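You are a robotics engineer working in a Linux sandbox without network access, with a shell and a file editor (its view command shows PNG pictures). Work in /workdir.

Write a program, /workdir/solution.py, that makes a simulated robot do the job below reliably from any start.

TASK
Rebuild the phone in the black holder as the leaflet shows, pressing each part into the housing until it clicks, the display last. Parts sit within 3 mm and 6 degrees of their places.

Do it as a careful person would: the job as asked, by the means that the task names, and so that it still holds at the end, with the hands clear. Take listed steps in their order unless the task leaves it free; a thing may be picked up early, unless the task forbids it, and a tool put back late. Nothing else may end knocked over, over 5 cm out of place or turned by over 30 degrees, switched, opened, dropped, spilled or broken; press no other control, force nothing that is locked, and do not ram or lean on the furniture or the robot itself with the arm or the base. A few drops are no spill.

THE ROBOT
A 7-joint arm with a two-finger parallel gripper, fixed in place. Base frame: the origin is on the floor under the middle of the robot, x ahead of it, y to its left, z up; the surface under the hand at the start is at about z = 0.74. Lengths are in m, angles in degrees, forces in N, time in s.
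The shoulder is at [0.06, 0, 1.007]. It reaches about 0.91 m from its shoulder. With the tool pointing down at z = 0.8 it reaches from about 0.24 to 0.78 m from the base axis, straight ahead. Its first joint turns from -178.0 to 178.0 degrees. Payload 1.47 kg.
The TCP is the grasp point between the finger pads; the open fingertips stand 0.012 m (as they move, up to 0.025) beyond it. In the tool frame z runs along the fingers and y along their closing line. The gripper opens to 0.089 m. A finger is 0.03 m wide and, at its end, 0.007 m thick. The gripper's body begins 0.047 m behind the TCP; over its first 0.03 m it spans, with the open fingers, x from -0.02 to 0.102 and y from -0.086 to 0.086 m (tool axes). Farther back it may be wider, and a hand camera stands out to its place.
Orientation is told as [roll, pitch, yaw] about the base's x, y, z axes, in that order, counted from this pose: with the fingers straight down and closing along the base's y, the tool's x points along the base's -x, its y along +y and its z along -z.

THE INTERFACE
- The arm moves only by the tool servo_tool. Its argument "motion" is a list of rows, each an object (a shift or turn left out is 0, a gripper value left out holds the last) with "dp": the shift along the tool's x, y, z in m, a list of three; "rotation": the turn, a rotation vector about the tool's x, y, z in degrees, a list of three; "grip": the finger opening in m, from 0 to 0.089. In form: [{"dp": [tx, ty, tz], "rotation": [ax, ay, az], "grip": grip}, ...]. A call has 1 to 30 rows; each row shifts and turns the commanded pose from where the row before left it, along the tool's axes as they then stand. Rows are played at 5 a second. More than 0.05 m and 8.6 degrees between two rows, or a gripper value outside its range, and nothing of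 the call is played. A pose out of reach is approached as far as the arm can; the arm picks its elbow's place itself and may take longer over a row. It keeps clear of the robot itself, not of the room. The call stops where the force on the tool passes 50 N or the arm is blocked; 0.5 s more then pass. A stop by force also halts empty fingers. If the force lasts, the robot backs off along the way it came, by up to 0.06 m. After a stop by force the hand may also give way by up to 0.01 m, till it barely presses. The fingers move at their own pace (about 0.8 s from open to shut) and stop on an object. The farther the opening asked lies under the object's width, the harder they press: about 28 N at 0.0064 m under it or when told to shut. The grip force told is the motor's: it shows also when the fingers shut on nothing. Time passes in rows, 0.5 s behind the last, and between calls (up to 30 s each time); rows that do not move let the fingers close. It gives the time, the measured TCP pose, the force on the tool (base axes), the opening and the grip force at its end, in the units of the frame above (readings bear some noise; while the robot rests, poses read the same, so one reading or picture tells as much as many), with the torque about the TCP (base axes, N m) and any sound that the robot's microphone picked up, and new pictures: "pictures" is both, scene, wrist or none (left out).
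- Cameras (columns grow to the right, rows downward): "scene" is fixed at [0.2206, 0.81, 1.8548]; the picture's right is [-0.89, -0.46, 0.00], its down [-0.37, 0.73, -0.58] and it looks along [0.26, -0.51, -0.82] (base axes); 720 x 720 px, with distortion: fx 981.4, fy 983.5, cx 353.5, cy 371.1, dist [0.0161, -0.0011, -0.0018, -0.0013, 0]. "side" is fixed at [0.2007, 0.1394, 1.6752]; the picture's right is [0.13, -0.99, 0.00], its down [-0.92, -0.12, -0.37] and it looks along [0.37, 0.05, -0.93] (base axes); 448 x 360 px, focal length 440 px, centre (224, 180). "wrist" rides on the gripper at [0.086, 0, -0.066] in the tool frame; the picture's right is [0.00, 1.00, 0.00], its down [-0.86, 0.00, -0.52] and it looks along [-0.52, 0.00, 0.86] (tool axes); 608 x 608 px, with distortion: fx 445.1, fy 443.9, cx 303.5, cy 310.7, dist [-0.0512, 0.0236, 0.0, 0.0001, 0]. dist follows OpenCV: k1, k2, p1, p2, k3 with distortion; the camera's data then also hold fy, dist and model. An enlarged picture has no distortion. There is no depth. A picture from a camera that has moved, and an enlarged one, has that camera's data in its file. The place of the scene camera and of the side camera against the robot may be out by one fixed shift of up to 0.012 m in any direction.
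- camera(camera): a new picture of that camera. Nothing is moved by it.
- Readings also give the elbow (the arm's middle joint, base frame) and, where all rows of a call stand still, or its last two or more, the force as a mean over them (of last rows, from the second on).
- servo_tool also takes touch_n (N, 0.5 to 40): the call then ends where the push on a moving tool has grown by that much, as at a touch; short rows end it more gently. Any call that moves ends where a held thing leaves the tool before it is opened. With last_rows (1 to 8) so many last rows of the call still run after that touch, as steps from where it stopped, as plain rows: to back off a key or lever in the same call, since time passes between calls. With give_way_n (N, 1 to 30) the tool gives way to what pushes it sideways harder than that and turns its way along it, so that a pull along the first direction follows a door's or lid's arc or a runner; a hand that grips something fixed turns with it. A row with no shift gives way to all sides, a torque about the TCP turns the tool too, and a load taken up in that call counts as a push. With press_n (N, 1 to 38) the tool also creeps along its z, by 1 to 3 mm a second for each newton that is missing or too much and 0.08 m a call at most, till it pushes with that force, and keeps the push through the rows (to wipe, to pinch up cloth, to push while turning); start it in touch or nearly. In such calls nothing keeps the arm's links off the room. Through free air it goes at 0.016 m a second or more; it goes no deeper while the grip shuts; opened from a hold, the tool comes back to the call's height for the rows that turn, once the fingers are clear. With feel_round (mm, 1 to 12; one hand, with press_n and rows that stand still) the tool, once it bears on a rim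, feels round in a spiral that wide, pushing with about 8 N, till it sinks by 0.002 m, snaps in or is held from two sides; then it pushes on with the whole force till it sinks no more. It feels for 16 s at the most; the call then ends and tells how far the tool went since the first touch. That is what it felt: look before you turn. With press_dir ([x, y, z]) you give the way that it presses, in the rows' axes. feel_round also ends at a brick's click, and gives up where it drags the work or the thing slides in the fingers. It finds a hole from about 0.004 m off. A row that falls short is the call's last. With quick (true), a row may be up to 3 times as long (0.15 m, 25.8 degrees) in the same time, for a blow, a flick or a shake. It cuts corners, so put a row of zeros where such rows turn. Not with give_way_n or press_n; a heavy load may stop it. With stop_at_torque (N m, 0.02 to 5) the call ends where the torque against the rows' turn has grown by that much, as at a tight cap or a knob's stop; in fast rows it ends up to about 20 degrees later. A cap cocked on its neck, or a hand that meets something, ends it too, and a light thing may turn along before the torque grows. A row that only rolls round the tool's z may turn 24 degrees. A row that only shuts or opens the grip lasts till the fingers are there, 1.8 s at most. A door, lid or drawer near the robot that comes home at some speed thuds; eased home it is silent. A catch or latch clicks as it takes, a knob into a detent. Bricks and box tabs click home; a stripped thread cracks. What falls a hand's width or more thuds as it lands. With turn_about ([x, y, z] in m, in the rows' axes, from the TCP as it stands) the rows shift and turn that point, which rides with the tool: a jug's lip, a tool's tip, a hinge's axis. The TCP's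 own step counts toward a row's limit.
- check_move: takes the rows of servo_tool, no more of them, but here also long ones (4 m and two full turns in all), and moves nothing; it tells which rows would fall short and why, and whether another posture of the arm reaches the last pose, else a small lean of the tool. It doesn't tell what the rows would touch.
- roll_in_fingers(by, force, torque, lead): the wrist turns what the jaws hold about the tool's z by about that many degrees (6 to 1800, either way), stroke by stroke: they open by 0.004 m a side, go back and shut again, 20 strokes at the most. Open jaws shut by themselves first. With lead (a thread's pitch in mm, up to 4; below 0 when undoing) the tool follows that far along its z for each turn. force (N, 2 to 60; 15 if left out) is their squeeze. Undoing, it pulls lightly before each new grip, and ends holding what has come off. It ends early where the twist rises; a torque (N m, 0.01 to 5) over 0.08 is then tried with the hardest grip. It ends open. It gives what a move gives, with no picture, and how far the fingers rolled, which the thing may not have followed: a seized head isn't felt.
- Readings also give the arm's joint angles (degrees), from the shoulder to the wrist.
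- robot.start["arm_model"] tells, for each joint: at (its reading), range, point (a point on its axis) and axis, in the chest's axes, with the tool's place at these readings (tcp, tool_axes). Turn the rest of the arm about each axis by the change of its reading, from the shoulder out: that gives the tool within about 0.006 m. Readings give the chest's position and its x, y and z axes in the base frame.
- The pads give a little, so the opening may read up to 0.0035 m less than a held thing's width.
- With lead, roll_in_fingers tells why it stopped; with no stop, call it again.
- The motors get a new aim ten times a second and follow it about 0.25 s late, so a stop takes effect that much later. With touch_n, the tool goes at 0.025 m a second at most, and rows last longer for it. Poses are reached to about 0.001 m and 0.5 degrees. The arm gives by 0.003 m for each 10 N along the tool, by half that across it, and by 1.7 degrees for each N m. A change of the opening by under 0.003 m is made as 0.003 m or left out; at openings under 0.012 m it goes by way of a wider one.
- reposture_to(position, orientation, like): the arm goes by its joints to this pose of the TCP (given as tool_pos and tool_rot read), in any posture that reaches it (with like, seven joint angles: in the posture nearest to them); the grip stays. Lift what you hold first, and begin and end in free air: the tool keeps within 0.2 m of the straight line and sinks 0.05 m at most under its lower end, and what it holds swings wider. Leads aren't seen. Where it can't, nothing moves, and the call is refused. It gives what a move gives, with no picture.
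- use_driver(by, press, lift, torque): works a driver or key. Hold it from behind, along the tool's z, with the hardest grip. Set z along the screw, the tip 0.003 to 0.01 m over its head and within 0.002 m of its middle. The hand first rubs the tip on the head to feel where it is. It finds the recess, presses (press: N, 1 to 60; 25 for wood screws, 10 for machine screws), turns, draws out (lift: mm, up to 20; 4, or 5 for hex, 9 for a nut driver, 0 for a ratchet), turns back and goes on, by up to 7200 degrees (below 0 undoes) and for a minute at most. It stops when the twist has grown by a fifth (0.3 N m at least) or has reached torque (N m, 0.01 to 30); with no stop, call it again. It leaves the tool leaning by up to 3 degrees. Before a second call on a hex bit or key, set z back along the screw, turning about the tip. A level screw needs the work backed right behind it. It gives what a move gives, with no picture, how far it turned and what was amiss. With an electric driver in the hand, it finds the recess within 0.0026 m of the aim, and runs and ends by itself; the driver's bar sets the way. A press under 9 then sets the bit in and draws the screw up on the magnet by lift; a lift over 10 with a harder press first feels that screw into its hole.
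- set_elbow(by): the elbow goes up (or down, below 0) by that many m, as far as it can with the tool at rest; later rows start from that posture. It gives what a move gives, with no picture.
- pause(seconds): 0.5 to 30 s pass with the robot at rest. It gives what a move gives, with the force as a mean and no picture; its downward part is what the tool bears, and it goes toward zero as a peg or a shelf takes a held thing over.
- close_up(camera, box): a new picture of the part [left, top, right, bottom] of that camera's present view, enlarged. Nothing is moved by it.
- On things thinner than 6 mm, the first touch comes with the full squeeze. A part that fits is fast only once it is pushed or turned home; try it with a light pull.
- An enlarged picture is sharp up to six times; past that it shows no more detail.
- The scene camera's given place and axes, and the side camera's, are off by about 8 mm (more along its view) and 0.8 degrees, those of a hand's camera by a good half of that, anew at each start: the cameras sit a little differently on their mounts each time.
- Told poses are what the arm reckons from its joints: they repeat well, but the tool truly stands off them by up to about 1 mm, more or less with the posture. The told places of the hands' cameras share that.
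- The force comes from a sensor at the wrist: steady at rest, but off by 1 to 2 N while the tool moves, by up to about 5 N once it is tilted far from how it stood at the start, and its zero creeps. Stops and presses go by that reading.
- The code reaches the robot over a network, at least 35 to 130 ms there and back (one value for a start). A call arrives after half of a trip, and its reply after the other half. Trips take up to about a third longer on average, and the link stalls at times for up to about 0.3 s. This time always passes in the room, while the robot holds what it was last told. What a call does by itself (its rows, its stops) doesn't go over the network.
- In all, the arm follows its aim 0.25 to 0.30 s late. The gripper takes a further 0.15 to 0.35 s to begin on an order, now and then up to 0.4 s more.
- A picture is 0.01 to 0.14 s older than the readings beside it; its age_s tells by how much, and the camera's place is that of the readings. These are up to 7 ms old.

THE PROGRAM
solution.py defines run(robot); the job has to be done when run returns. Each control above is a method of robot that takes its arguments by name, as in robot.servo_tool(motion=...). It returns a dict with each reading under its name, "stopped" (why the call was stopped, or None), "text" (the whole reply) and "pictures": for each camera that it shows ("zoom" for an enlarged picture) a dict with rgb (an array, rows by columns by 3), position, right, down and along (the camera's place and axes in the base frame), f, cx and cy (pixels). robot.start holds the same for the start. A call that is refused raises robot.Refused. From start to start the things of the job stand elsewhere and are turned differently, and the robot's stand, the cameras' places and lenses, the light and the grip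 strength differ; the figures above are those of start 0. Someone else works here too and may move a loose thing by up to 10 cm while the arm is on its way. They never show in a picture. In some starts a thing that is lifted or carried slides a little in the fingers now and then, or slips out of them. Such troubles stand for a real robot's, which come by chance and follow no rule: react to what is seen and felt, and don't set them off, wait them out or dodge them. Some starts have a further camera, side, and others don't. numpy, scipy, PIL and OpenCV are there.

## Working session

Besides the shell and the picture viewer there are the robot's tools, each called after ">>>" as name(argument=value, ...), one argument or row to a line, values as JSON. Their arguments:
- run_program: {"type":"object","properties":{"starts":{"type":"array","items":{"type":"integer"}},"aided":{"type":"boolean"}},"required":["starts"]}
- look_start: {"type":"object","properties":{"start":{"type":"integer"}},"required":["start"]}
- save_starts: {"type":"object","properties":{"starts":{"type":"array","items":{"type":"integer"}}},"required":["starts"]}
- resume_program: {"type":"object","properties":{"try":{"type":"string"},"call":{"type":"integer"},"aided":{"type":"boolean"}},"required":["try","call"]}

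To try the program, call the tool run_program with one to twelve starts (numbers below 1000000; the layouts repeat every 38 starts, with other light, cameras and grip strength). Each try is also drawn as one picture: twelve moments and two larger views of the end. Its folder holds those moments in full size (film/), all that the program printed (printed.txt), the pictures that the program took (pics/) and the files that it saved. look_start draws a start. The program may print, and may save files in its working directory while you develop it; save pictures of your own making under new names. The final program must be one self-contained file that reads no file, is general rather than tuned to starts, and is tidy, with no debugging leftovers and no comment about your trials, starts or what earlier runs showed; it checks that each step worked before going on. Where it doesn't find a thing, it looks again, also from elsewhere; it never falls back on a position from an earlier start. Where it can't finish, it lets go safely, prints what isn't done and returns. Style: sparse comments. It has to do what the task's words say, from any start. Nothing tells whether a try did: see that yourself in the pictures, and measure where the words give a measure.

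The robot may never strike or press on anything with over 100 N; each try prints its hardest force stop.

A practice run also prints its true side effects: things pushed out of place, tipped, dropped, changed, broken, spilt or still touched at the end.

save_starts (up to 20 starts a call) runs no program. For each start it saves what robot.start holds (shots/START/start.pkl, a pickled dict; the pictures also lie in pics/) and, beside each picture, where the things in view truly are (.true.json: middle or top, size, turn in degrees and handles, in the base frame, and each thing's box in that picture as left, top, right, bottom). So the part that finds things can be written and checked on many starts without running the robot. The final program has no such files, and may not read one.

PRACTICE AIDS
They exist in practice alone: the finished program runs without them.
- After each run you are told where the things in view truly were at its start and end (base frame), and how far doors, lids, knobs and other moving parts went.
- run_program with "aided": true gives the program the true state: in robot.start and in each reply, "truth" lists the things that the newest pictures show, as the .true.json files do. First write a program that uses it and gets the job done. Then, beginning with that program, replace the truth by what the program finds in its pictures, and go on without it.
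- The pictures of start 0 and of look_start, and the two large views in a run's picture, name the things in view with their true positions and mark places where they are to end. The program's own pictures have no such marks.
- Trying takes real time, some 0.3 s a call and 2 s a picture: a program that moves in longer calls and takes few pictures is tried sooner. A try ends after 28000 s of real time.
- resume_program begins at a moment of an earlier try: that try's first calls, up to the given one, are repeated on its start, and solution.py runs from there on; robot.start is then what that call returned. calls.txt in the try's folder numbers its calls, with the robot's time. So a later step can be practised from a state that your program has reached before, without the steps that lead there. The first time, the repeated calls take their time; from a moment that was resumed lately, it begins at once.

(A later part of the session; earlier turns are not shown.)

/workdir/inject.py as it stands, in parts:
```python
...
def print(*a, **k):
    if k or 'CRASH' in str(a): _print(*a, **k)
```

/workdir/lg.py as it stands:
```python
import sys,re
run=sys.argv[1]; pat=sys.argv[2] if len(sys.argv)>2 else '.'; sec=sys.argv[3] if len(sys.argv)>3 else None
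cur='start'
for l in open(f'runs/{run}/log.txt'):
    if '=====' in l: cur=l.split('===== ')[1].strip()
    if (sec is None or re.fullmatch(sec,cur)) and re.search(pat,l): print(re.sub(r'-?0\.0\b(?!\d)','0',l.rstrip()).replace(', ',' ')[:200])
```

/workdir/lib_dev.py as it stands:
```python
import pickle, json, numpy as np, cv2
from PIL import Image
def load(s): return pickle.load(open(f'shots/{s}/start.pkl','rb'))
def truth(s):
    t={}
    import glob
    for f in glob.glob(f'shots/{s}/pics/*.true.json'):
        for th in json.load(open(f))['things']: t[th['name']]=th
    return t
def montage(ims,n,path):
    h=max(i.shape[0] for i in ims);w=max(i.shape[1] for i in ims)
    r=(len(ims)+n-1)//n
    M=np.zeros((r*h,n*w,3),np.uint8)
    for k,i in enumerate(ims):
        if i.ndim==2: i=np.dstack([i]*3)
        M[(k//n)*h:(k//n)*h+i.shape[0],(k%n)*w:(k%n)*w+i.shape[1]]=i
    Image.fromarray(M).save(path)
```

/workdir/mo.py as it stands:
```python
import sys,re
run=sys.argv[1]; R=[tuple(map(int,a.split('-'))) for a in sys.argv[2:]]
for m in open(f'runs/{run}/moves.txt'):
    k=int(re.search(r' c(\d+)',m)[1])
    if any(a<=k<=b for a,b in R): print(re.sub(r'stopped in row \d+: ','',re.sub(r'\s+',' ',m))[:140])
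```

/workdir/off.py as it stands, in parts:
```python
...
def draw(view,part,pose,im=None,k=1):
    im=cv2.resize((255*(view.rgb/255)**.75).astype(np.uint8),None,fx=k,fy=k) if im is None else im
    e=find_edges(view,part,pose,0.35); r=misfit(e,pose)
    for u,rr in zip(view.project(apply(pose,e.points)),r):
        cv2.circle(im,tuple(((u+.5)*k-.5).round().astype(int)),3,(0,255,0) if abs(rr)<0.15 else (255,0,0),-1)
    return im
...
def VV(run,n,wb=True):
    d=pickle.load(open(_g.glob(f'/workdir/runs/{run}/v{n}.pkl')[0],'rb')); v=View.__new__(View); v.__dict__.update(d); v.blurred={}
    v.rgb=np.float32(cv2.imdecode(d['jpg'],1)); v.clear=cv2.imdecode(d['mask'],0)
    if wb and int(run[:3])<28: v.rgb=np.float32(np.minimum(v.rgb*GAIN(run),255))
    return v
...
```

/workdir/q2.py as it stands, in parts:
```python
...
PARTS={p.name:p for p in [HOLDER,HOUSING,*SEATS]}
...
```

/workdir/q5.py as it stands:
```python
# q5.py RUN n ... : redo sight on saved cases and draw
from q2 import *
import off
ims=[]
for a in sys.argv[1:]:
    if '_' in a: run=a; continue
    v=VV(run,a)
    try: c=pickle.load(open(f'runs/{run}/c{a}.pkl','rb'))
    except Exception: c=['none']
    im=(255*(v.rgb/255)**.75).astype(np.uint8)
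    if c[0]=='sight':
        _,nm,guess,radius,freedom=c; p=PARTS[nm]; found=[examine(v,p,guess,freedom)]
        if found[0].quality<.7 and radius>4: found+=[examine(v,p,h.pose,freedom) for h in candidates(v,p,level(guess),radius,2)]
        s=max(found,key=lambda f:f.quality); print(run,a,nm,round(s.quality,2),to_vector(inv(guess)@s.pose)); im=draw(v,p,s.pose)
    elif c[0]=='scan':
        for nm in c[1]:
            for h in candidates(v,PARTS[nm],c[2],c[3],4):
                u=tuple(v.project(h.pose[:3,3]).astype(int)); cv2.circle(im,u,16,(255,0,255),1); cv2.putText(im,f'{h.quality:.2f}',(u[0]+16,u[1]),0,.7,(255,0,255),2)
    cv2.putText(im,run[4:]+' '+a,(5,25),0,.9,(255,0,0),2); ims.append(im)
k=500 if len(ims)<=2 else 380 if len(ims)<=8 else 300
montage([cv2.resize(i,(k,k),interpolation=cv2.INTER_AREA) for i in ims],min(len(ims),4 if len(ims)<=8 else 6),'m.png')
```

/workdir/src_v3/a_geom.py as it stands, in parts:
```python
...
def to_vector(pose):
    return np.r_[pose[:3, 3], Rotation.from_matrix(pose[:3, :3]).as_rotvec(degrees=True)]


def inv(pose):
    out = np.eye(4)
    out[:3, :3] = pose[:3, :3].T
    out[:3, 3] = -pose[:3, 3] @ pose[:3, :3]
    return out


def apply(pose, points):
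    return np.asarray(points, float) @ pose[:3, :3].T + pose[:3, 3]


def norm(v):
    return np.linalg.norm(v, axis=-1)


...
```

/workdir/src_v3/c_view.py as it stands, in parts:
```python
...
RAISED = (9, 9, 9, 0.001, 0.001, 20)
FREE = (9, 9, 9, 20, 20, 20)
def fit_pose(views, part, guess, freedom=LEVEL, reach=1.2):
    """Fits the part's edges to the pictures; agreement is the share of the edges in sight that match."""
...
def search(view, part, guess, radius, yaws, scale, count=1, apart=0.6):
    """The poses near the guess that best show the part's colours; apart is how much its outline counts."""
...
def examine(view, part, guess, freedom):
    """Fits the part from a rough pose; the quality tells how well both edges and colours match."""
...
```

View /workdir/m.png

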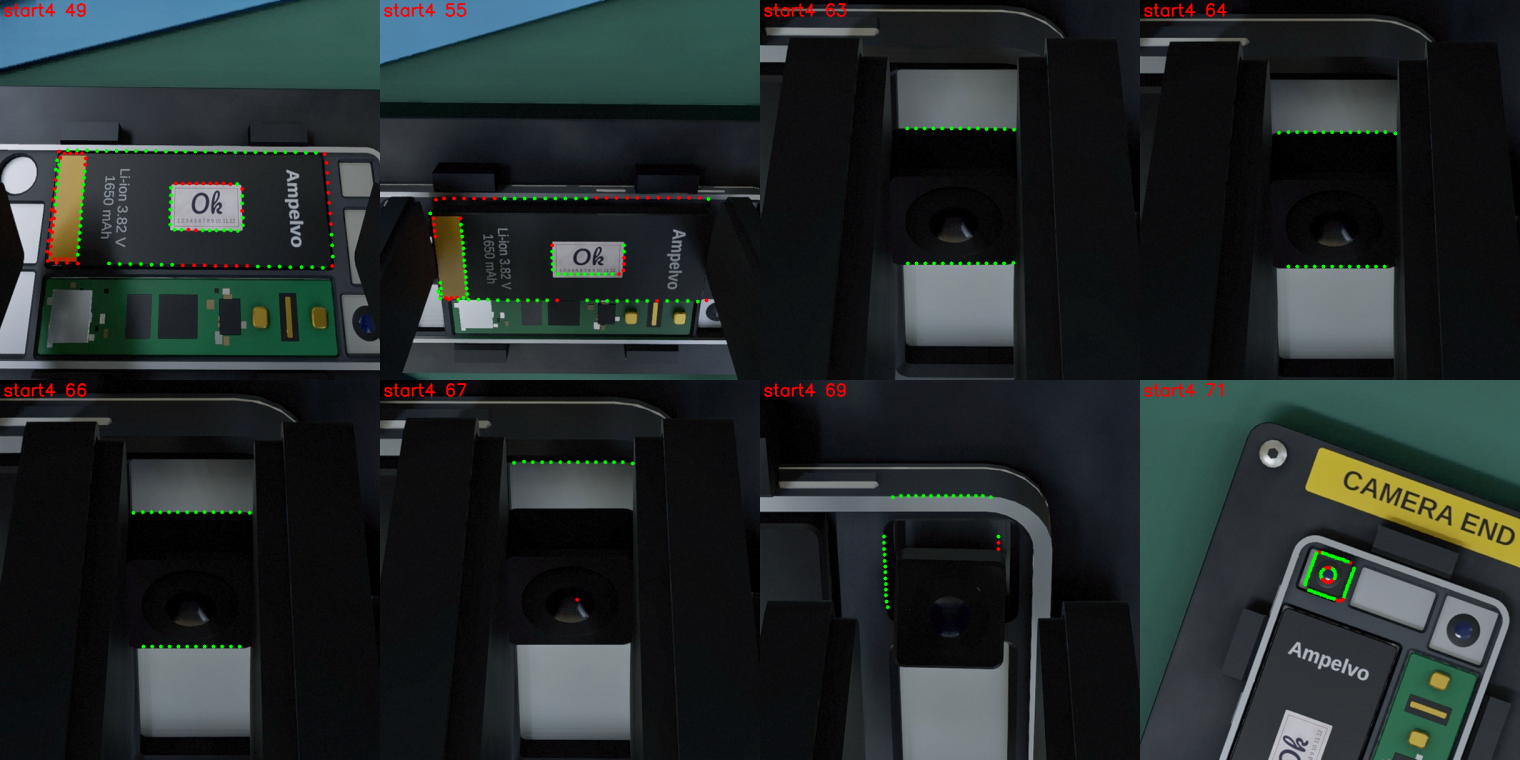

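```bash
cd /workdir && cat q2.py off.py q1.py | head -90; cat > t1.py <<'E'
from q2 import *
run='032_start4'
for a in (63,64,66,67):
    v=VV(run,a); _,nm,guess,radius,freedom=pickle.load(open(f'runs/{run}/c{a}.pkl','rb')); p=PARTS[nm]
    s=search(v,p,guess,4,np.arange(-6,7,2),4)[0]
    print(a,'search',round(s.quality,2),to_vector(inv(guess)@s.pose))
    for st in (s.pose,guess):
        f=fit_pose([v],p,st,freedom); print('   ',round(f.agreement,2),round(f.visible,2),to_vector(inv(guess)@f.pose), search(v,p,f.pose,0,[0],4,apart=0)[0].quality)
E
python t1.py
```

```text
from off import *
import sys
from collections import defaultdict
from multiprocessing import Pool
cv2.setNumThreads(1)
PARTS={p.name:p for p in [HOLDER,HOUSING,*SEATS]}
PARTS.update({(p.name,p.w,p.thick,len(p.marks)):p for p in [*PARTS.values(),*FROM_AFAR.values(),*sum(WRONG_FACES.values(),[])]})
def one(c):
    run,n,st,name,q=c; v=VV(run,n); _,_,guess,radius,freedom=pickle.load(open(f'runs/{run}/c{n}.pkl','rb')); p=PARTS[name]
    a=examine(v,p,guess,freedom); d=to_vector(inv(guess)@a.pose)
    return [a.quality,norm(d[:2]),d[2],norm(d[3:5])]
if __name__=='__main__':
    C=[c for c in pickle.load(open('cases.pkl','rb')) if c[2] in sys.argv[1].split(',')]
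    D=defaultdict(list)
    for c,r in zip(C,Pool(2).map(one,C)): D[c[3],c[2]].append((r,c))
    pickle.dump(D,open('q2.pkl','wb'))
    for nm in list(PARTS)[:15]:
        print(f'{nm[:12]:13}',end='')
        for st in sys.argv[1].split(','):
            if D[nm,st]: v=np.array([r for r,c in D[nm,st]]); print(f'|{st} q{v[:,0].min():.2f}/{np.median(v[:,0]):.2f} d{np.median(v[:,1]):.1f}/{v[:,1].max():.1f} t{v[:,3].max():.0f}',end='')
        print()
import glob as _g
for _f in sorted(_g.glob('/workdir/src/*.py')): exec(compile(open(_f).read(),_f,'exec'))
from lib_dev import *
np.set_printoptions(precision=2,suppress=True,linewidth=200)
def L(run,n): return pickle.load(open(_g.glob(f'/workdir/runs/{run}*/{n}.pkl')[0],'rb'))
def draw(view,part,pose,im=None,k=1):
    im=cv2.resize((255*(view.rgb/255)**.75).astype(np.uint8),None,fx=k,fy=k) if im is None else im
    e=find_edges(view,part,pose,0.35); r=misfit(e,pose)
    for u,rr in zip(view.project(apply(pose,e.points)),r):
        cv2.circle(im,tuple(((u+.5)*k-.5).round().astype(int)),3,(0,255,0) if abs(rr)<0.15 else (255,0,0),-1)
    return im
NAMES={'phone housing':HOUSING,'main board':BOARD,'flat battery':BATTERY,'main camera':CAMERA,'earpiece':EARPIECE,'selfie camera':SELFIE,'loudspeaker':SPEAKER,'charging module':CHARGER,'vibration motor':MOTOR,'shield can':SHIELD,'display link':LINK,'link cover':COVER,'motor bracket':BRACKET,'display panel':DISPLAY}
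def P16(s,n): return pickle.load(open(f'/workdir/runs/016_start{s}/{n}.pkl','rb'))
S16=[2,3,4,7,8,11,14,17,18,20,25,28]
def tposes(s):
    return {NAMES[n]:lying(t['centre'][0]*1000,t['centre'][1]*1000,t['centre'][2]*1000-NAMES[n].thick/2 if t['tilt'] else t['foot_top_z'][0]*1000,t['yaw']) for n,t in truth(s%38).items() if n in NAMES}
def log(*a): print(*a)
def VV(run,n,wb=True):
    d=pickle.load(open(_g.glob(f'/workdir/runs/{run}/v{n}.pkl')[0],'rb')); v=View.__new__(View); v.__dict__.update(d); v.blurred={}
    v.rgb=np.float32(cv2.imdecode(d['jpg'],1)); v.clear=cv2.imdecode(d['mask'],0)
    if wb and int(run[:3])<28: v.rgb=np.float32(np.minimum(v.rgb*GAIN(run),255))
    return v
def ST(run,n): return pickle.load(open(f'/workdir/runs/{run}/state_{n}.pkl','rb'))
import functools,re
@functools.cache
def GAIN(run):
    H=ST(run,'survey')['holder']; cs=[]
    for l in [l for l in open(f'/workdir/runs/{run}/log.txt') if '] shot' in l]:
        rgb,clear,_=from_above(VV(run,re.search(r' p(\d+)',l)[1],False),H@shift(z=14),90,130,0.5); cs.append((np.median(rgb[clear],0)+1)/PLATE_TINT)
    return np.mean(cs)/np.mean(cs,0)
# collect sight cases by stage
import glob,re,ast,sys,pickle
out=[]
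for d in sorted(sum([glob.glob(f'runs/{a}*') for a in sys.argv[1:]],[])):
    st='far'
    for l in open(d+'/log.txt'):
        w=l.split('] ',1)[1] if '] ' in l else l
        if w.startswith('plan'): st='first'
        elif w.startswith('depth'): st='hand'
        elif w.startswith('put'): st='laid'
        elif w.startswith('felt'): st='pressed'
        elif w.startswith('TROUBLE'): break
        elif w.startswith('sight') and st:
            n=w[6:w.index(' [')]; r=max(ast.literal_eval(w[w.index('['):])); out.append((d[5:],int(re.search(r' p(\d+)',l)[1]),st,n,r[0]))
            st={'far':'far','first':'second','hand':'hand2'}.get(st)
pickle.dump(out,open('cases.pkl','wb')); print(len(out))
63 search 0.86 [-3.57 -0.5   0.    0.    0.    0.  ]
    0.08 0.46 [-2.58 -0.51  0.    0.   -0.   -0.51] 0.9225
    1.0 0.46 [-0.28 -0.21  0.    0.   -0.    0.1 ] 0.9225
64 search 0.87 [-3.12  0.5   0.    0.    0.   -4.  ]
    0.15 0.46 [-2.69  0.47  0.   -0.    0.   -2.02] 0.935
    0.54 0.46 [ 0.24  0.42  0.    0.   -0.   -0.02] 0.935
66 search 0.86 [-3.25  0.04  0.   -0.   -0.   -4.  ]
    0.12 0.46 [-2.54  0.02  0.   -0.   -0.   -2.13] 0.935
    0.52 0.45 [ 0.3  -0.01  0.   -0.   -0.    0.2 ] 0.935
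67 search 0.86 [-3.75 -0.56  0.    0.    0.    2.  ]
    0.52 0.48 [-5.05 -0.2   0.    0.    0.   -0.33] 0.9556289
    0.54 0.46 [-0.38 -0.26  0.    0.   -0.   -0.13] 0.935
```

```bash
cd /workdir && cat > t1.py <<'E'
from q2 import *
ims=[]
for run,a in (('032_start4',49),('032_start4',58)):
    v=VV(run,a); _,nm,guess,radius,freedom=pickle.load(open(f'runs/{run}/c{a}.pkl','rb')); p=PARTS[nm]
    for fr in (RAISED,FREE):
        f=fit_pose([v],p,guess,fr,2); print('   ',round(f.agreement,2),round(f.visible,2),to_vector(inv(guess)@f.pose))
    f=fit_pose([v],p,guess,RAISED,2)
    ims.append(draw(v,p,f.pose,k=2)[350:950])
cv2.imwrite('m.png',np.vstack(ims)[...,::-1])
E
python t1.py
```

```text
    0.7 1.0 [-0.34 -0.28  0.82  0.   -0.    0.06]
    0.75 1.0 [-0.93 -0.36  1.34  2.61  4.55 -0.45]
    0.75 1.0 [-0.12  0.25 -0.33  0.   -0.   -0.23]
    0.69 1.0 [ 0.87  0.21 -0.25  0.68 -2.7   0.7 ]
```

View /workdir/m.png

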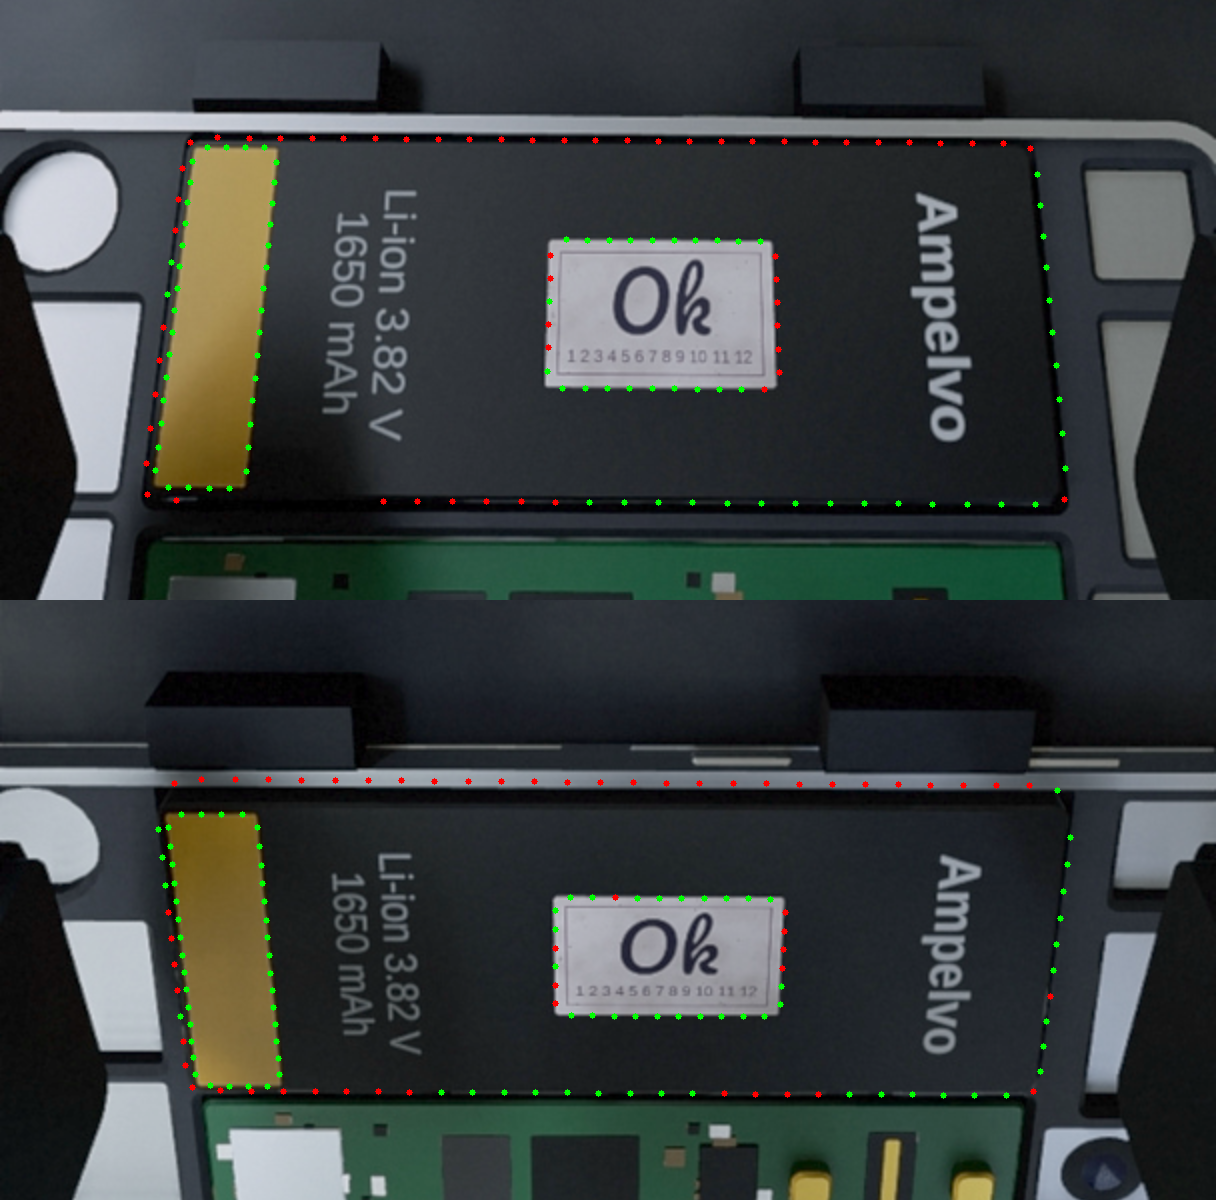

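```bash
cd /workdir && python lg.py 032_start29 . "vibration motor" | head -24| cut -c1-170; echo; python lg.py 032_start5 . "shield can" | head -20 | cut -c1-170; echo;  python lg.py 032_start1 . housing | sed -n 1,30p | cut -c1-170; echo; python lg.py 032_start7 . "vibration motor" | head -8| cut -c1-170; python lg.py 032_start5 . "link cover" | cut -c1-170
```

```text
[364 c278 p71] ===== vibration motor
[364 c278 p71] plan vibration motor [10.14 [90 0 0 1 10]] [630.68 -174.4 749.54 0 0 -90]
[370 c282 p72] sight vibration motor [[1.0 [-0.7 -0.26 2.56 0 0 0]]]
[374 c284 p72] touch 0.23 7.53
[375 c285 p72] plan vibration motor [10.14 [90 0 0 1 10]] [630.58 -173.7 752.34 0 0 -90]
[377 c288 p73] sight vibration motor [[1.0 [0.1 0.09 0 0 0 0]]]
[382 c291 p73] depth 4.65 2.4 [-0.08 -0.24 0.15]
[385 c294 p74] sight vibration motor [[0.24 [0.32 -1.06 0 0 0 0]]]
[390 c298 p75] phone [-0.19 -0.01 0.55 0 0 0.22] 0.92 0.36
[390 c299 p76] sight vibration motor [[0.34 [3.04 -0.45 0 0 0 0]]]
[390 c299 p76] over [2.59 -0.44 8.94 0 0.1 -0.36]
[395 c303 p77] sight vibration motor [[0.34 [-0.09 -0.25 0 0 0 0]]]
[395 c303 p77] over [-0.04 -0.06 7.44 0 0.2 -0.06]
[397 c304 p77] put [-0.14 -0.06 3.24 0 0.2 -0.06]
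[400 c307 p78] sight vibration motor [[0.28 [0.54 -0.53 0 0 0 0]] [0.34 [0.4 1.28 0 0 0 0]] [0.21 [-6.18 -5.81 0 0 0 0]]]
[405 c310 p78] felt 2.81
[412 c316 p78] push [-0.34 1.22 0.7 -0.7 0.4 0.02] [-6.27 -2.34 26.59] False
[414 c318 p78] TROUBLE misplaced
[421 c323 p80] sight vibration motor [[0.73 [0.11 -0.31 -0.46 0 0 0]]]
[421 c324 p81] sight vibration motor [[0.15 [0.2 -0.16 -0.27 0 0 0]] [0.15 [0.51 -0.16 0.32 0 0 0]] [0.12 [-1.29 0.47 0.07 0 0 0]]]
[421 c325 p82] sight vibration motor [[0.14 [-0.77 0.28 -0.18 0 0 0]] [0.07 [1.35 -3.15 -0.25 0 0 0]] [0.15 [1.7 -3.19 -0.08 0 0 0]]]
[421 c326 p83] sight vibration motor [[0.07 [0.13 -2.39 -0.16 0 0 0]] [0.08 [-0.19 -2.39 -0.16 0 0 0]] [0.11 [0.94 -2.38 -0.12 0 0 0]]]
[421 c327 p84] sight vibration motor [[0.12 [0.13 0.09 0.01 0 0 0]] [0.19 [-1.33 0.14 -0.16 0 0 0]] [0.11 [3.44 0.17 -0.08 0 0 0]]]
[421 c328 p85] sight vibration motor [[0.19 [-0.1 -0.21 -0.04 0 0 0]] [0.19 [0.69 -0.21 0 0 0 0]] [0.11 [1.77 -0.26 -0.24 0 0 0]]]

[541 c405 p96] ===== shield can
[541 c405 p96] plan shield can [7.87 [90 0 0 1 10]] [281.51 -491.23 749.56 0 0 -177.52]
[547 c409 p97] sight shield can [[0.99 [-0.13 0.62 2.26 0 0 -0.01]]]
[552 c411 p97] touch -0.17 7.66
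[553 c412 p97] plan shield can [7.87 [90 0 0 1 10]] [281.67 -491.71 751.65 0 0 -177.52]
[555 c415 p98] sight shield can [[1.0 [0.24 -0.14 0 0 0 -0.01]]]
[562 c419 p98] depth 4.61 2.4 [-0.55 -0.39 1.25]
[565 c422 p99] sight shield can [[0.99 [-0.32 -1.89 -0.03 -2.79 0.25 -0.07]]]
[569 c426 p100] phone [0.15 0.27 0.04 0 0 0.04] 0.91 0.6
[569 c427 p101] sight shield can [[0.95 [-0.28 -0.54 -0.02 -3.08 0.37 -0.07]]]
[569 c427 p101] over [-0.43 -0.53 8.57 -0.1 -0.1 0.09]
[571 c429 p102] sight shield can [[0.89 [-0.15 -0.36 0.15 -3.2 0.47 -0.16]]]
[571 c429 p102] over [-0.08 -0.2 6.52 -0.1 -0.1 0.09]
[573 c430 p102] put [-0.08 0 4.12 -0.1 -0.1 0.09]
[576 c433 p103] sight shield can [[1.0 [0.01 1.9 0 0 0 0.88]]]
[581 c436 p103] felt 1.36
[589 c442 p103] push [0.43 -0.34 1.7 0.3 0.57 0.03] [-1.46 8.33 27.81] False
[591 c444 p103] TROUBLE misplaced
[591 c444 p103] plan shield can [10.12 [180 0 6 1 10]] [172.03 -556.84 759.24 0 0 -178.96]
[597 c448 p104] sight shield can [[1.0 [0.56 0.06 -1.22 0 0 0.04]]]

[92 c67 p28] ===== housing
[92 c67 p28] plan housing [0.07 [90 0 0 1 10]] [463.04 -534.32 753.42 -0.56 0.01 -155.7]
[99 c71 p29] sight housing [[0.92 [-0.57 -0.79 -0.74 0.09 0.28 0.08]]]
[99 c71 p29] plan housing [0.07 [90 0 0 1 10]] [463.23 -533.37 752.68 -0.15 -0.03 -155.62]
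[102 c74 p30] sight housing [[0.82 [0.12 0.12 0.12 0.06 0.05 0.01]]]
[107 c77 p30] depth 3.91 2.01 [0 0.1 -0.11]
[111 c81 p31] sight housing [[0.8 [0.04 -0.1 0.14 -0.04 -0.41 0.28]]]
[115 c83 p31] TROUBLE the housing slipped out
[117 c86 p32] sight housing [[0.91 [-8.97 -0.28 3.75 -0.05 7.78 1.34]]]
[117 c86 p32] TROUBLE misplaced
[117 c86 p32] plan housing [8.14 [90 0 0 1 5]] [299.02 -560.11 758.5 12.1 0.12 -177.87]
[121 c90 p33] sight housing [[0.92 [-0.02 0.07 0.23 0 0 0]]]
[121 c90 p33] plan housing [6.5 [90 0 0 1 10]] [299.01 -560.18 758.74 12.11 0.11 -177.86]
[124 c93 p34] sight housing [[0.87 [-0.19 0.14 -0.2 0.08 -0.03 0]]]
[129 c96 p34] depth 4.9 2.4 [-0.01 0.18 -0.04]
[133 c100 p35] sight housing [[0.83 [-0.22 -0.09 0.49 -0.02 -0.09 0.18]]]
[136 c103 p36] phone [0.19 -0.03 -0.26 0 0 0.01] 0.98 0.77
[136 c104 p37] sight housing [[0.83 [0.37 -0.14 -0.29 -0.07 -0.1 -0.03]]]
[136 c104 p37] over [0.33 -0.25 10.55 0.04 0.17 -0.2]
[142 c109 p38] sight housing [[0.83 [-0.15 0.03 -0.1 0.04 0.1 -0.02]]]
[142 c109 p38] over [-0.02 0.19 8.66 0.08 0.27 -0.12]
[144 c110 p38] put [-0.12 0.29 4.86 0.08 0.27 -0.12]
[146 c113 p39] sight housing [[0.91 [0.02 0.09 0.34 -0.02 -0.02 -0.38]]]

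[410 c301 p77] ===== vibration motor
[410 c301 p77] plan vibration motor [10.77 [90 0 0 1 10]] [-26.95 -575.81 748.67 0 0 -179.82]
[416 c305 p78] sight vibration motor [[0.31 [-1.33 -1.62 2.67 0.05 -0.06 -1.31]]]
[416 c305 p78] TROUBLE the vibration motor is not where it was seen
[423 c311 p80] sight vibration motor [[0.98 [-0.22 0.35 -2.23 0 0 0]]]
[423 c311 p80] found vibration motor 4.2 [-25.89 -575.49 748.7 0 0 -179.81]
[423 c311 p80] plan vibration motor [10.95 [180 0 0 1 10]] [-25.89 -575.49 748.7 0 0 -179.81]
[430 c314 p81] sight vibration motor [[1.0 [0.59 -0.59 3.13 0 0 0]]]
[691 c515 p117] ===== link cover
[691 c515 p117] plan link cover [8.07 [180 0 0 1 10]] [391.72 -494.48 750.88 0 0 -178.67]
[698 c519 p118] sight link cover [[1.0 [0.72 -0.16 1.23 0 0 0.07]]]
[703 c521 p118] touch -0.46 7.65
[704 c522 p118] plan link cover [8.07 [180 0 0 1 10]] [390.65 -494.34 751.65 0 0 -178.6]
[707 c525 p119] sight link cover [[0.9 [-0.44 0.1 0 0 0 -0.04]]]
[713 c529 p119] depth 4.05 2.15 [-0.6 -0.29 0.98]
[716 c532 p120] sight link cover [[0.91 [0.77 -0.03 0 0 0 -1.05]]]
[722 c536 p121] phone [0.21 -0.19 -0.39 0 0 -0.02] 0.89 0.42
[722 c537 p122] sight link cover [[0.79 [-0.03 -0.04 0 0 0 -1.06]]]
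[722 c537 p122] over [-1.2 -0.03 8.93 0 0.1 0.12]
[726 c540 p123] sight link cover [[0.57 [0.32 -0.04 0 0 0 -1.06]]]
[726 c540 p123] over [0.13 0.04 5.93 0 -0.2 0.12]
[728 c541 p123] put [0.07 0.24 3.64 0 -0.3 0.12]
[731 c544 p124] sight link cover [[0.94 [0.78 0.37 0 0 0 -3.64]]]
[737 c547 p124] felt 0.98
[737 c547 p124] push [-0.44 0.1 0 -0.08 0 -0.05] [-1.0 -0.2 1.1] True
```

```bash
cd /workdir && python q5.py 032_start29 73 74 76 78 032_start5 99 102 123 032_start7 78
```

```text
032_start29 73 ('vibration motor', 11, 4.2, 1) 1.0 [ 0.1   0.09  0.   -0.    0.   -0.  ]
032_start29 74 ('vibration motor', 11, 4.2, 1) 0.23 [ 0.32 -1.05  0.   -0.   -0.    0.  ]
032_start29 76 ('vibration motor', 11, 4.2, 1) 0.34 [ 3.03 -0.45 -0.    0.   -0.    0.  ]
032_start29 78 ('vibration motor', 11, 4.2, 1) 0.34 [ 0.4   1.28  0.   -0.    0.   -0.  ]
032_start5 99 ('shield can', 16, 2.6, 8) 0.99 [-0.31 -1.9  -0.03 -2.79  0.24 -0.07]
032_start5 102 ('shield can', 16, 2.6, 8) 0.86 [-0.15 -0.46  0.06 -3.25  0.52 -0.2 ]
032_start5 123 ('link cover', 17, 0.8, 3) 0.57 [ 0.32 -0.04  0.    0.   -0.   -1.06]
032_start7 78 ('vibration motor', 11, 4.2, 1) 0.31 [-1.33 -1.65  2.63 -0.07  0.02 -1.28]
```

View /workdir/m.png

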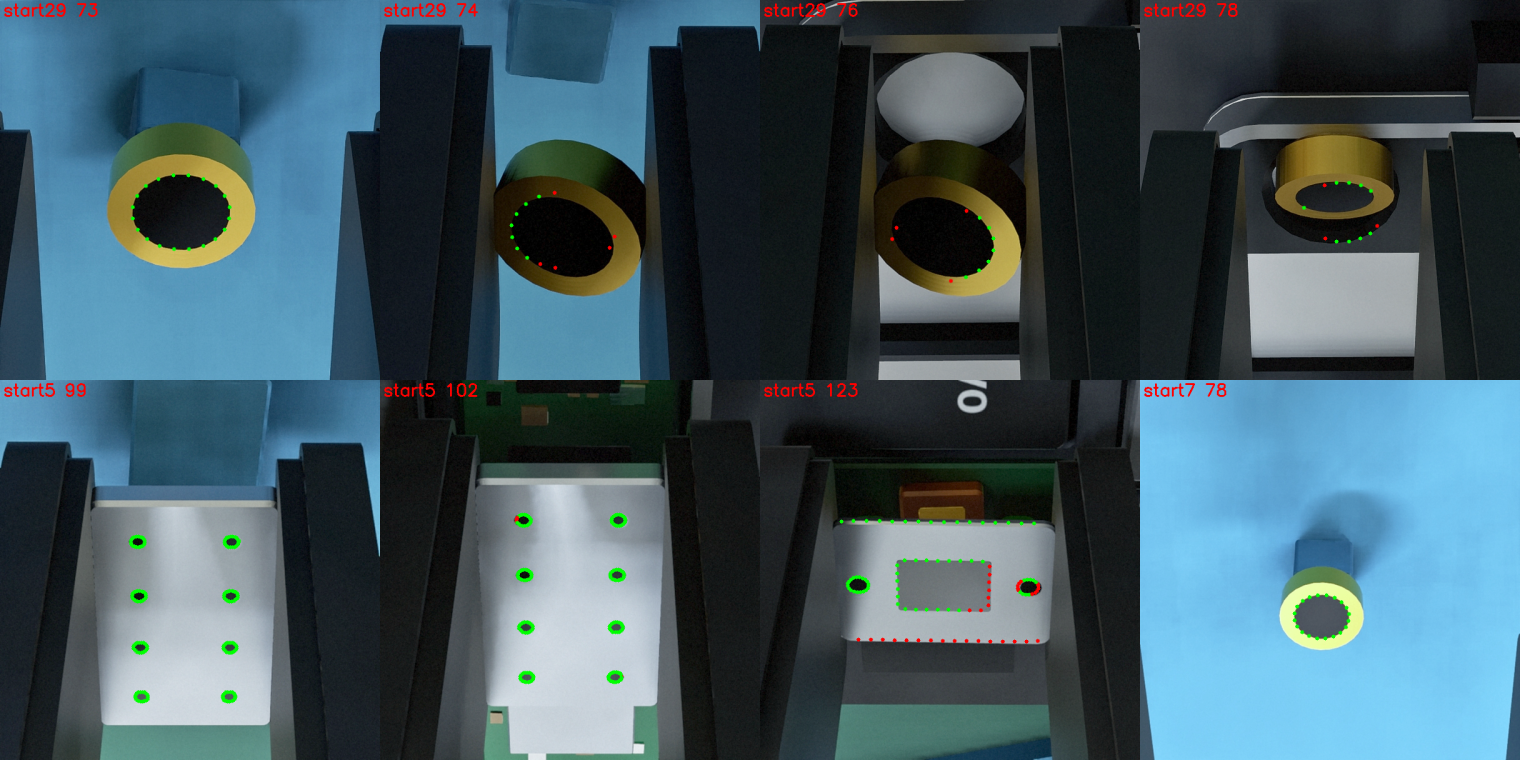

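```bash
cd /workdir && python q1.py 032 && cat > t2.py <<'E'
from q2 import *
def one(c):
    run,n,st,name,q=c; v=VV(run,n); _,_,guess,radius,freedom=pickle.load(open(f'runs/{run}/c{n}.pkl','rb')); p=PARTS[name]
    a=examine(v,p,guess,freedom).pose
    out=[]
    for fr in (RAISED,FREE):
        f=fit_pose([v],p,a,fr); f=fit_pose([v],p,f.pose,fr); d=to_vector(inv(guess)@f.pose)
        e=apply(inv(guess),v.pose[:3,3]); e=e[:2]/norm(e[:2])
        out+=[f.agreement,d[2]]+([d[3:5]@e,d[3:5]@[-e[1],e[0]]] if fr==FREE else [])
    return out
if __name__=='__main__':
    C=[c for c in pickle.load(open('cases.pkl','rb')) if c[2] in ('second','hand','hand2') and c[3] in PARTS and not PARTS[c[3]].big]
    D=defaultdict(list)
    for c,r in zip(C,Pool(2).map(one,C)): D[c[3],c[2]].append(r)
    for k in sorted(D):
        v=np.array(D[k]); md=np.median(v,0); print(f'{k[0][:12]:13}{k[1]:7}',len(v),md,1.48*np.median(abs(v-md),0),abs(v-md).max(0)[[1,3,4,5]])
E
python t2.py
```

```text
675
charging mod hand    6 [ 0.96  0.26  1.    0.24 -0.74  0.56] [0.06 0.57 0.   0.71 0.11 0.94] [ 1.48  0.69 11.07  2.25]
charging mod hand2   6 [ 0.95  0.24  1.   -0.05 -0.9   0.97] [0.07 0.3  0.   0.32 0.22 0.73] [ 1.51  0.95 11.35  2.19]
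display link hand    6 [ 0.94  0.73  1.    0.39 -0.89  0.66] [0.09 0.13 0.   0.3  3.27 0.68] [ 2.84  0.66 15.44  1.33]
display link hand2   6 [ 0.92  0.48  1.    0.37 -0.85  0.72] [0.11 0.57 0.   0.5  3.54 0.39] [ 2.73  0.51 15.3   1.38]
earpiece     hand    7 [1.   1.08 1.   0.52 1.17 0.88] [0.   0.78 0.   0.07 0.75 0.41] [1.38 0.57 9.02 3.07]
earpiece     hand2   7 [1.   0.6  1.   0.55 1.43 0.99] [0.   0.93 0.   0.18 1.44 0.29] [1.16 0.69 9.37 1.21]
link cover   hand    5 [ 0.8   1.1   0.93  1.21  1.15 -0.01] [0.05 0.65 0.09 0.32 1.11 0.46] [0.57 0.64 6.44 5.22]
link cover   hand2   5 [ 0.97  0.73  1.    1.13  0.84 -0.6 ] [0.03 0.18 0.   0.19 0.65 0.01] [0.69 0.32 6.43 5.57]
loudspeaker  hand    6 [1.   0.64 1.   0.27 0.14 0.86] [0.   0.31 0.   0.13 0.19 0.28] [0.49 0.77 1.2  0.88]
loudspeaker  hand2   6 [1.   0.87 1.   0.19 0.27 1.13] [0.   0.05 0.   0.16 0.34 0.16] [0.63 0.63 0.56 0.46]
main camera  hand    7 [ 1.    1.18  1.    1.1   0.21 -0.14] [0.   0.94 0.   0.82 0.71 0.27] [0.81 0.83 1.68 0.53]
main camera  hand2   7 [ 1.    1.11  1.    1.11  0.02 -0.13] [0.   0.49 0.   0.37 0.61 0.28] [0.77 0.73 1.81 0.65]
motor bracke hand    5 [ 0.94  0.17  0.92  1.88  0.29 -0.98] [0.04 0.56 0.02 0.82 2.66 0.66] [1.15 0.76 8.19 0.53]
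motor bracke hand2   5 [ 0.94  0.12  0.9   2.24  0.15 -1.03] [0.08 0.25 0.   0.63 3.61 0.48] [0.26 1.01 8.72 0.39]
selfie camer hand    7 [ 1.    1.33  1.    0.3  -0.33  1.72] [0.   0.21 0.   0.18 0.74 0.32] [0.99 0.41 1.49 1.16]
selfie camer hand2   7 [ 1.    1.38  1.    0.41 -0.44  1.8 ] [0.   0.09 0.   0.04 1.55 0.22] [0.55 0.14 2.86 0.82]
shield can   hand    6 [ 1.    0.74  1.    1.2  -1.24  0.24] [0.   0.63 0.   0.54 1.69 0.86] [0.7  0.48 5.44 1.38]
shield can   hand2   6 [ 1.    0.74  1.    1.32 -1.18  0.23] [0.   0.52 0.   0.5  1.76 0.93] [1.05 0.6  5.38 1.44]
vibration mo hand    7 [1.   0.34 1.   0.25 2.53 0.82] [0.   0.36 0.   0.28 0.82 0.93] [ 0.7   1.66 18.    2.16]
vibration mo hand2   7 [1.   0.32 1.   0.2  2.44 0.76] [0.   0.51 0.   0.27 0.76 0.66] [ 1.45  2.07 17.74  2.2 ]
```

```bash
cd /workdir && sed -i "s/elif w.startswith('TROUBLE'): break/elif w.startswith('TROUBLE'): st=None/" q1.py && python q1.py 032 && cat > t3.py <<'E'
from t2 import *
if __name__=='__main__':
    C=[c for c in pickle.load(open('cases.pkl','rb')) if c[2] in ('hand',) and c[3] in PARTS and not PARTS[c[3]].big]
    D=defaultdict(list)
    for c,r in zip(C,Pool(2).map(one,C)): D[c[0]].append(f'{c[3].split()[-1][:4]}{c[1]}:{r[4]:.0f}/{r[5]:.0f}/{r[3]:.1f}')
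    for k in sorted(D): print(k[9:],' '.join(D[k]))
E
python t3.py; python mo.py 032_start29 288-294; python mo.py 032_start5 418-433
```

```text
1090
1 came57:-2/3/0.6 earp65:1/0/0.4 came72:1/1/1.8 moto79:-0/0/0.3 modu87:-1/1/0.5 loud95:0/1/-0.3 loud165:0/1/-0.2 link172:-10/2/-0.4 can180:0/1/0.9 brac187:8/-1/1.7 cove194:1/0/1.0
11 came54:1/2/0.4 earp61:1/1/-0.0 came68:1/0/1.1 moto75:2/1/-0.1 modu82:-2/-2/0.6 loud89:0/0/0.4 link96:-2/1/0.5 can103:-1/0/0.8 brac110:-1/-1/1.9 cove118:8/-0/1.2
14 came61:-1/1/0.2 earp70:1/1/0.7 came78:2/-0/1.2 moto85:5/4/0.1 modu92:1/1/0.3 loud99:-0/1/-0.1 link106:8/0/-0.0 can113:3/2/1.7 brac121:5/-1/2.2 cove128:-4/1/1.2
2 came56:-1/3/0.3 earp63:0/0/0.5 came70:-0/-0/1.2 moto78:2/3/0.7 modu85:-2/1/0.3 loud94:-0/1/-0.0 link102:4/0/0.3 can109:-2/-0/1.6 brac118:3/-1/1.7 cove128:1/-0/0.7
29 came53:-0/2/0.4 earp60:1/1/0.5 came67:-1/-1/0.9 moto74:-15/0/1.9 modu116:1/0/0.5 loud123:1/1/-0.1 link130:-4/1/0.5 can137:4/0/1.6 brac144:-0/-1/1.9 cove151:1/-0/1.4
3 came52:-1/1/0.3 earp59:1/1/0.5 came66:-0/-0/0.5 moto74:3/1/0.2 modu81:-1/1/-0.4 loud88:0/1/0.3 link96:-3/0/0.6 can103:-2/-0/1.6 brac110:8/-1/2.6 cove117:2/-0/1.2
30 came59:-1/3/0.7 earp66:0/1/0.6 came73:-0/-0/0.4 moto80:3/1/0.1 modu90:-1/0/0.3 loud97:1/1/0.3 link105:9/1/0.3 can116:-3/-1/0.7 brac123:8/-0/2.0 cove134:1/4/1.4
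35 came49:-2/2/0.1 earp56:10/-2/0.2 came63:1/-0/1.2 moto73:3/3/0.3 modu80:10/2/0.9 loud88:0/1/-0.4 link95:-4/-0/1.0 can103:4/1/1.0 brac111:-2/-1/1.1 cove120:1/5/1.5
4 came61:0/1/0.2 earp170:1/2/0.0 came177:-0/-0/-0.2 moto184:-2/1/0.1 modu191:1/1/-0.1 loud198:1/0/-0.3 link207:-2/1/-0.1 can214:1/-0/0.9 brac221:-2/-1/1.2 cove232:4/0/1.1
5 came49:-0/1/0.3 earp56:-3/1/-0.0 came63:0/0/1.9 moto70:-0/0/-0.0 modu77:-1/2/0.2 loud85:1/2/0.4 link92:1/2/0.2 can99:0/2/1.6 can106:-1/-0/0.2 brac113:10/1/1.2 cove120:-1/0/1.1
7 came57:-1/2/0.5 earp64:0/1/-0.4 came73:-1/1/1.8 moto83:-7/9/2.7 modu90:-1/1/0.3 loud97:-0/1/0.1 link111:-4/-0/1.5 can118:-2/0/0.9 brac125:5/-1/1.7 cove132:-0/0/0.9
8 came50:0/2/-0.0 earp57:1/1/0.5 came64:2/-0/1.8 moto71:3/3/0.4 modu78:-1/0/-0.3 loud86:-0/1/-0.5 link94:15/2/0.2 can101:-2/-0/1.4 brac108:0/-1/1.3 cove115:0/-0/0.6
[378.6 c289] [ 630.8 -173.8 784.5] tip 759.91 tw 17 F [ 0.09 -0.26 0.13] g 20.9 0.0 [-14 37 -4 96 3 47 -18] 
[380.8 c290] [ 630.3 -173.8 776. ] tip 751.38 tw 17 F [ 0.3 -0.3 0.2] g 20.9 0.0 [-14 38 -4 96 3 46 -18] 
[382.0 c291] [ 630.4 -173.8 776.3] tip 751.68 tw 17 F [-0.08 -0.24 0.15] g 20.9 0.0 [-14 38 -4 96 3 46 -18] 
[383.6 c292] [ 630.4 -173.8 776.3] tip 751.77 tw 17 F [-0.08 -0.26 0.16] g 11.2 6.8 [-14 38 -4 96 3 46 -18] 
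[384.8 c293] [ 630.3 -173.6 791.9] tip 767.37 tw 17 F [ 0.1 -0.4 0. ] g 11.2 7.0 [-14 36 -4 96 2 48 -18] 
[560.2 c418] [ 281.3 -491.7 775.3] tip 750.97 tw -22 F [-0.7 -0.42 1.54] g 26.0 0.0 [-56 29 -10 112 8 40 16] 
[561.7 c419] [ 281.9 -491.3 774.1] tip 749.64 tw -22 F [-0.55 -0.39 1.25] g 26.0 0.1 [-56 29 -10 112 7 39 17] 
[563.3 c420] [ 281.6 -491.5 774.4] tip 749.8 tw -22 F [-0.77 -0.32 1.41] g 16.1 10.8 [-56 29 -10 112 7 39 17] 
[564.6 c421] [ 282.1 -490.9 789.4] tip 764.8 tw -22 F [-0.7 -0.1 1.1] g 16.1 10.6 [-56 27 -11 112 7 41 17] 
[565.9 c423] [ 281.8 -490.9 792.3] tip 767.7 tw -22 F [-0.5 -0.2 1.2] g 16.1 10.9 [-56 27 -11 112 7 41 17] 
[568.0 c424] [ 172.3 -556.6 792.4] tip 767.83 tw -11 F [-0.4 0.1 1.1] g 16.1 10.6 [-67 32 -13 104 10 45 5] 
[569.2 c425] [ 172.1 -556.8 789.3] tip 764.7 tw -11 F [-0.74 -0.42 1.44] g 16.1 10.5 [-67 32 -13 104 10 44 5] 
[570.9 c428] [ 171.6 -557.5 787.1] tip 762.5 tw -11 F [-0.55 -0.3 1.55] g 16.1 10.7 [-67 33 -13 104 10 44 5] 
[572.9 c430] [ 171.6 -557.7 784.7] tip 760.1 tw -11 F [-0.7 -0.2 1.7] g 16.1 10.5 [-67 33 -13 104 10 44 5] the force on the tool changed by 
[574.3 c431] [ 171.5 -557.7 784.8] tip 760.16 tw -11 F [-0.8 -0.08 1.81] g 20.4 0.0 [-67 33 -13 104 10 44 5] 
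[575.6 c432] [ 171.8 -557.4 796.3] tip 771.66 tw -11 F [-0.5 -0.2 1.2] g 20.4 0.0 [-66 32 -14 104 9 45 5] 
```

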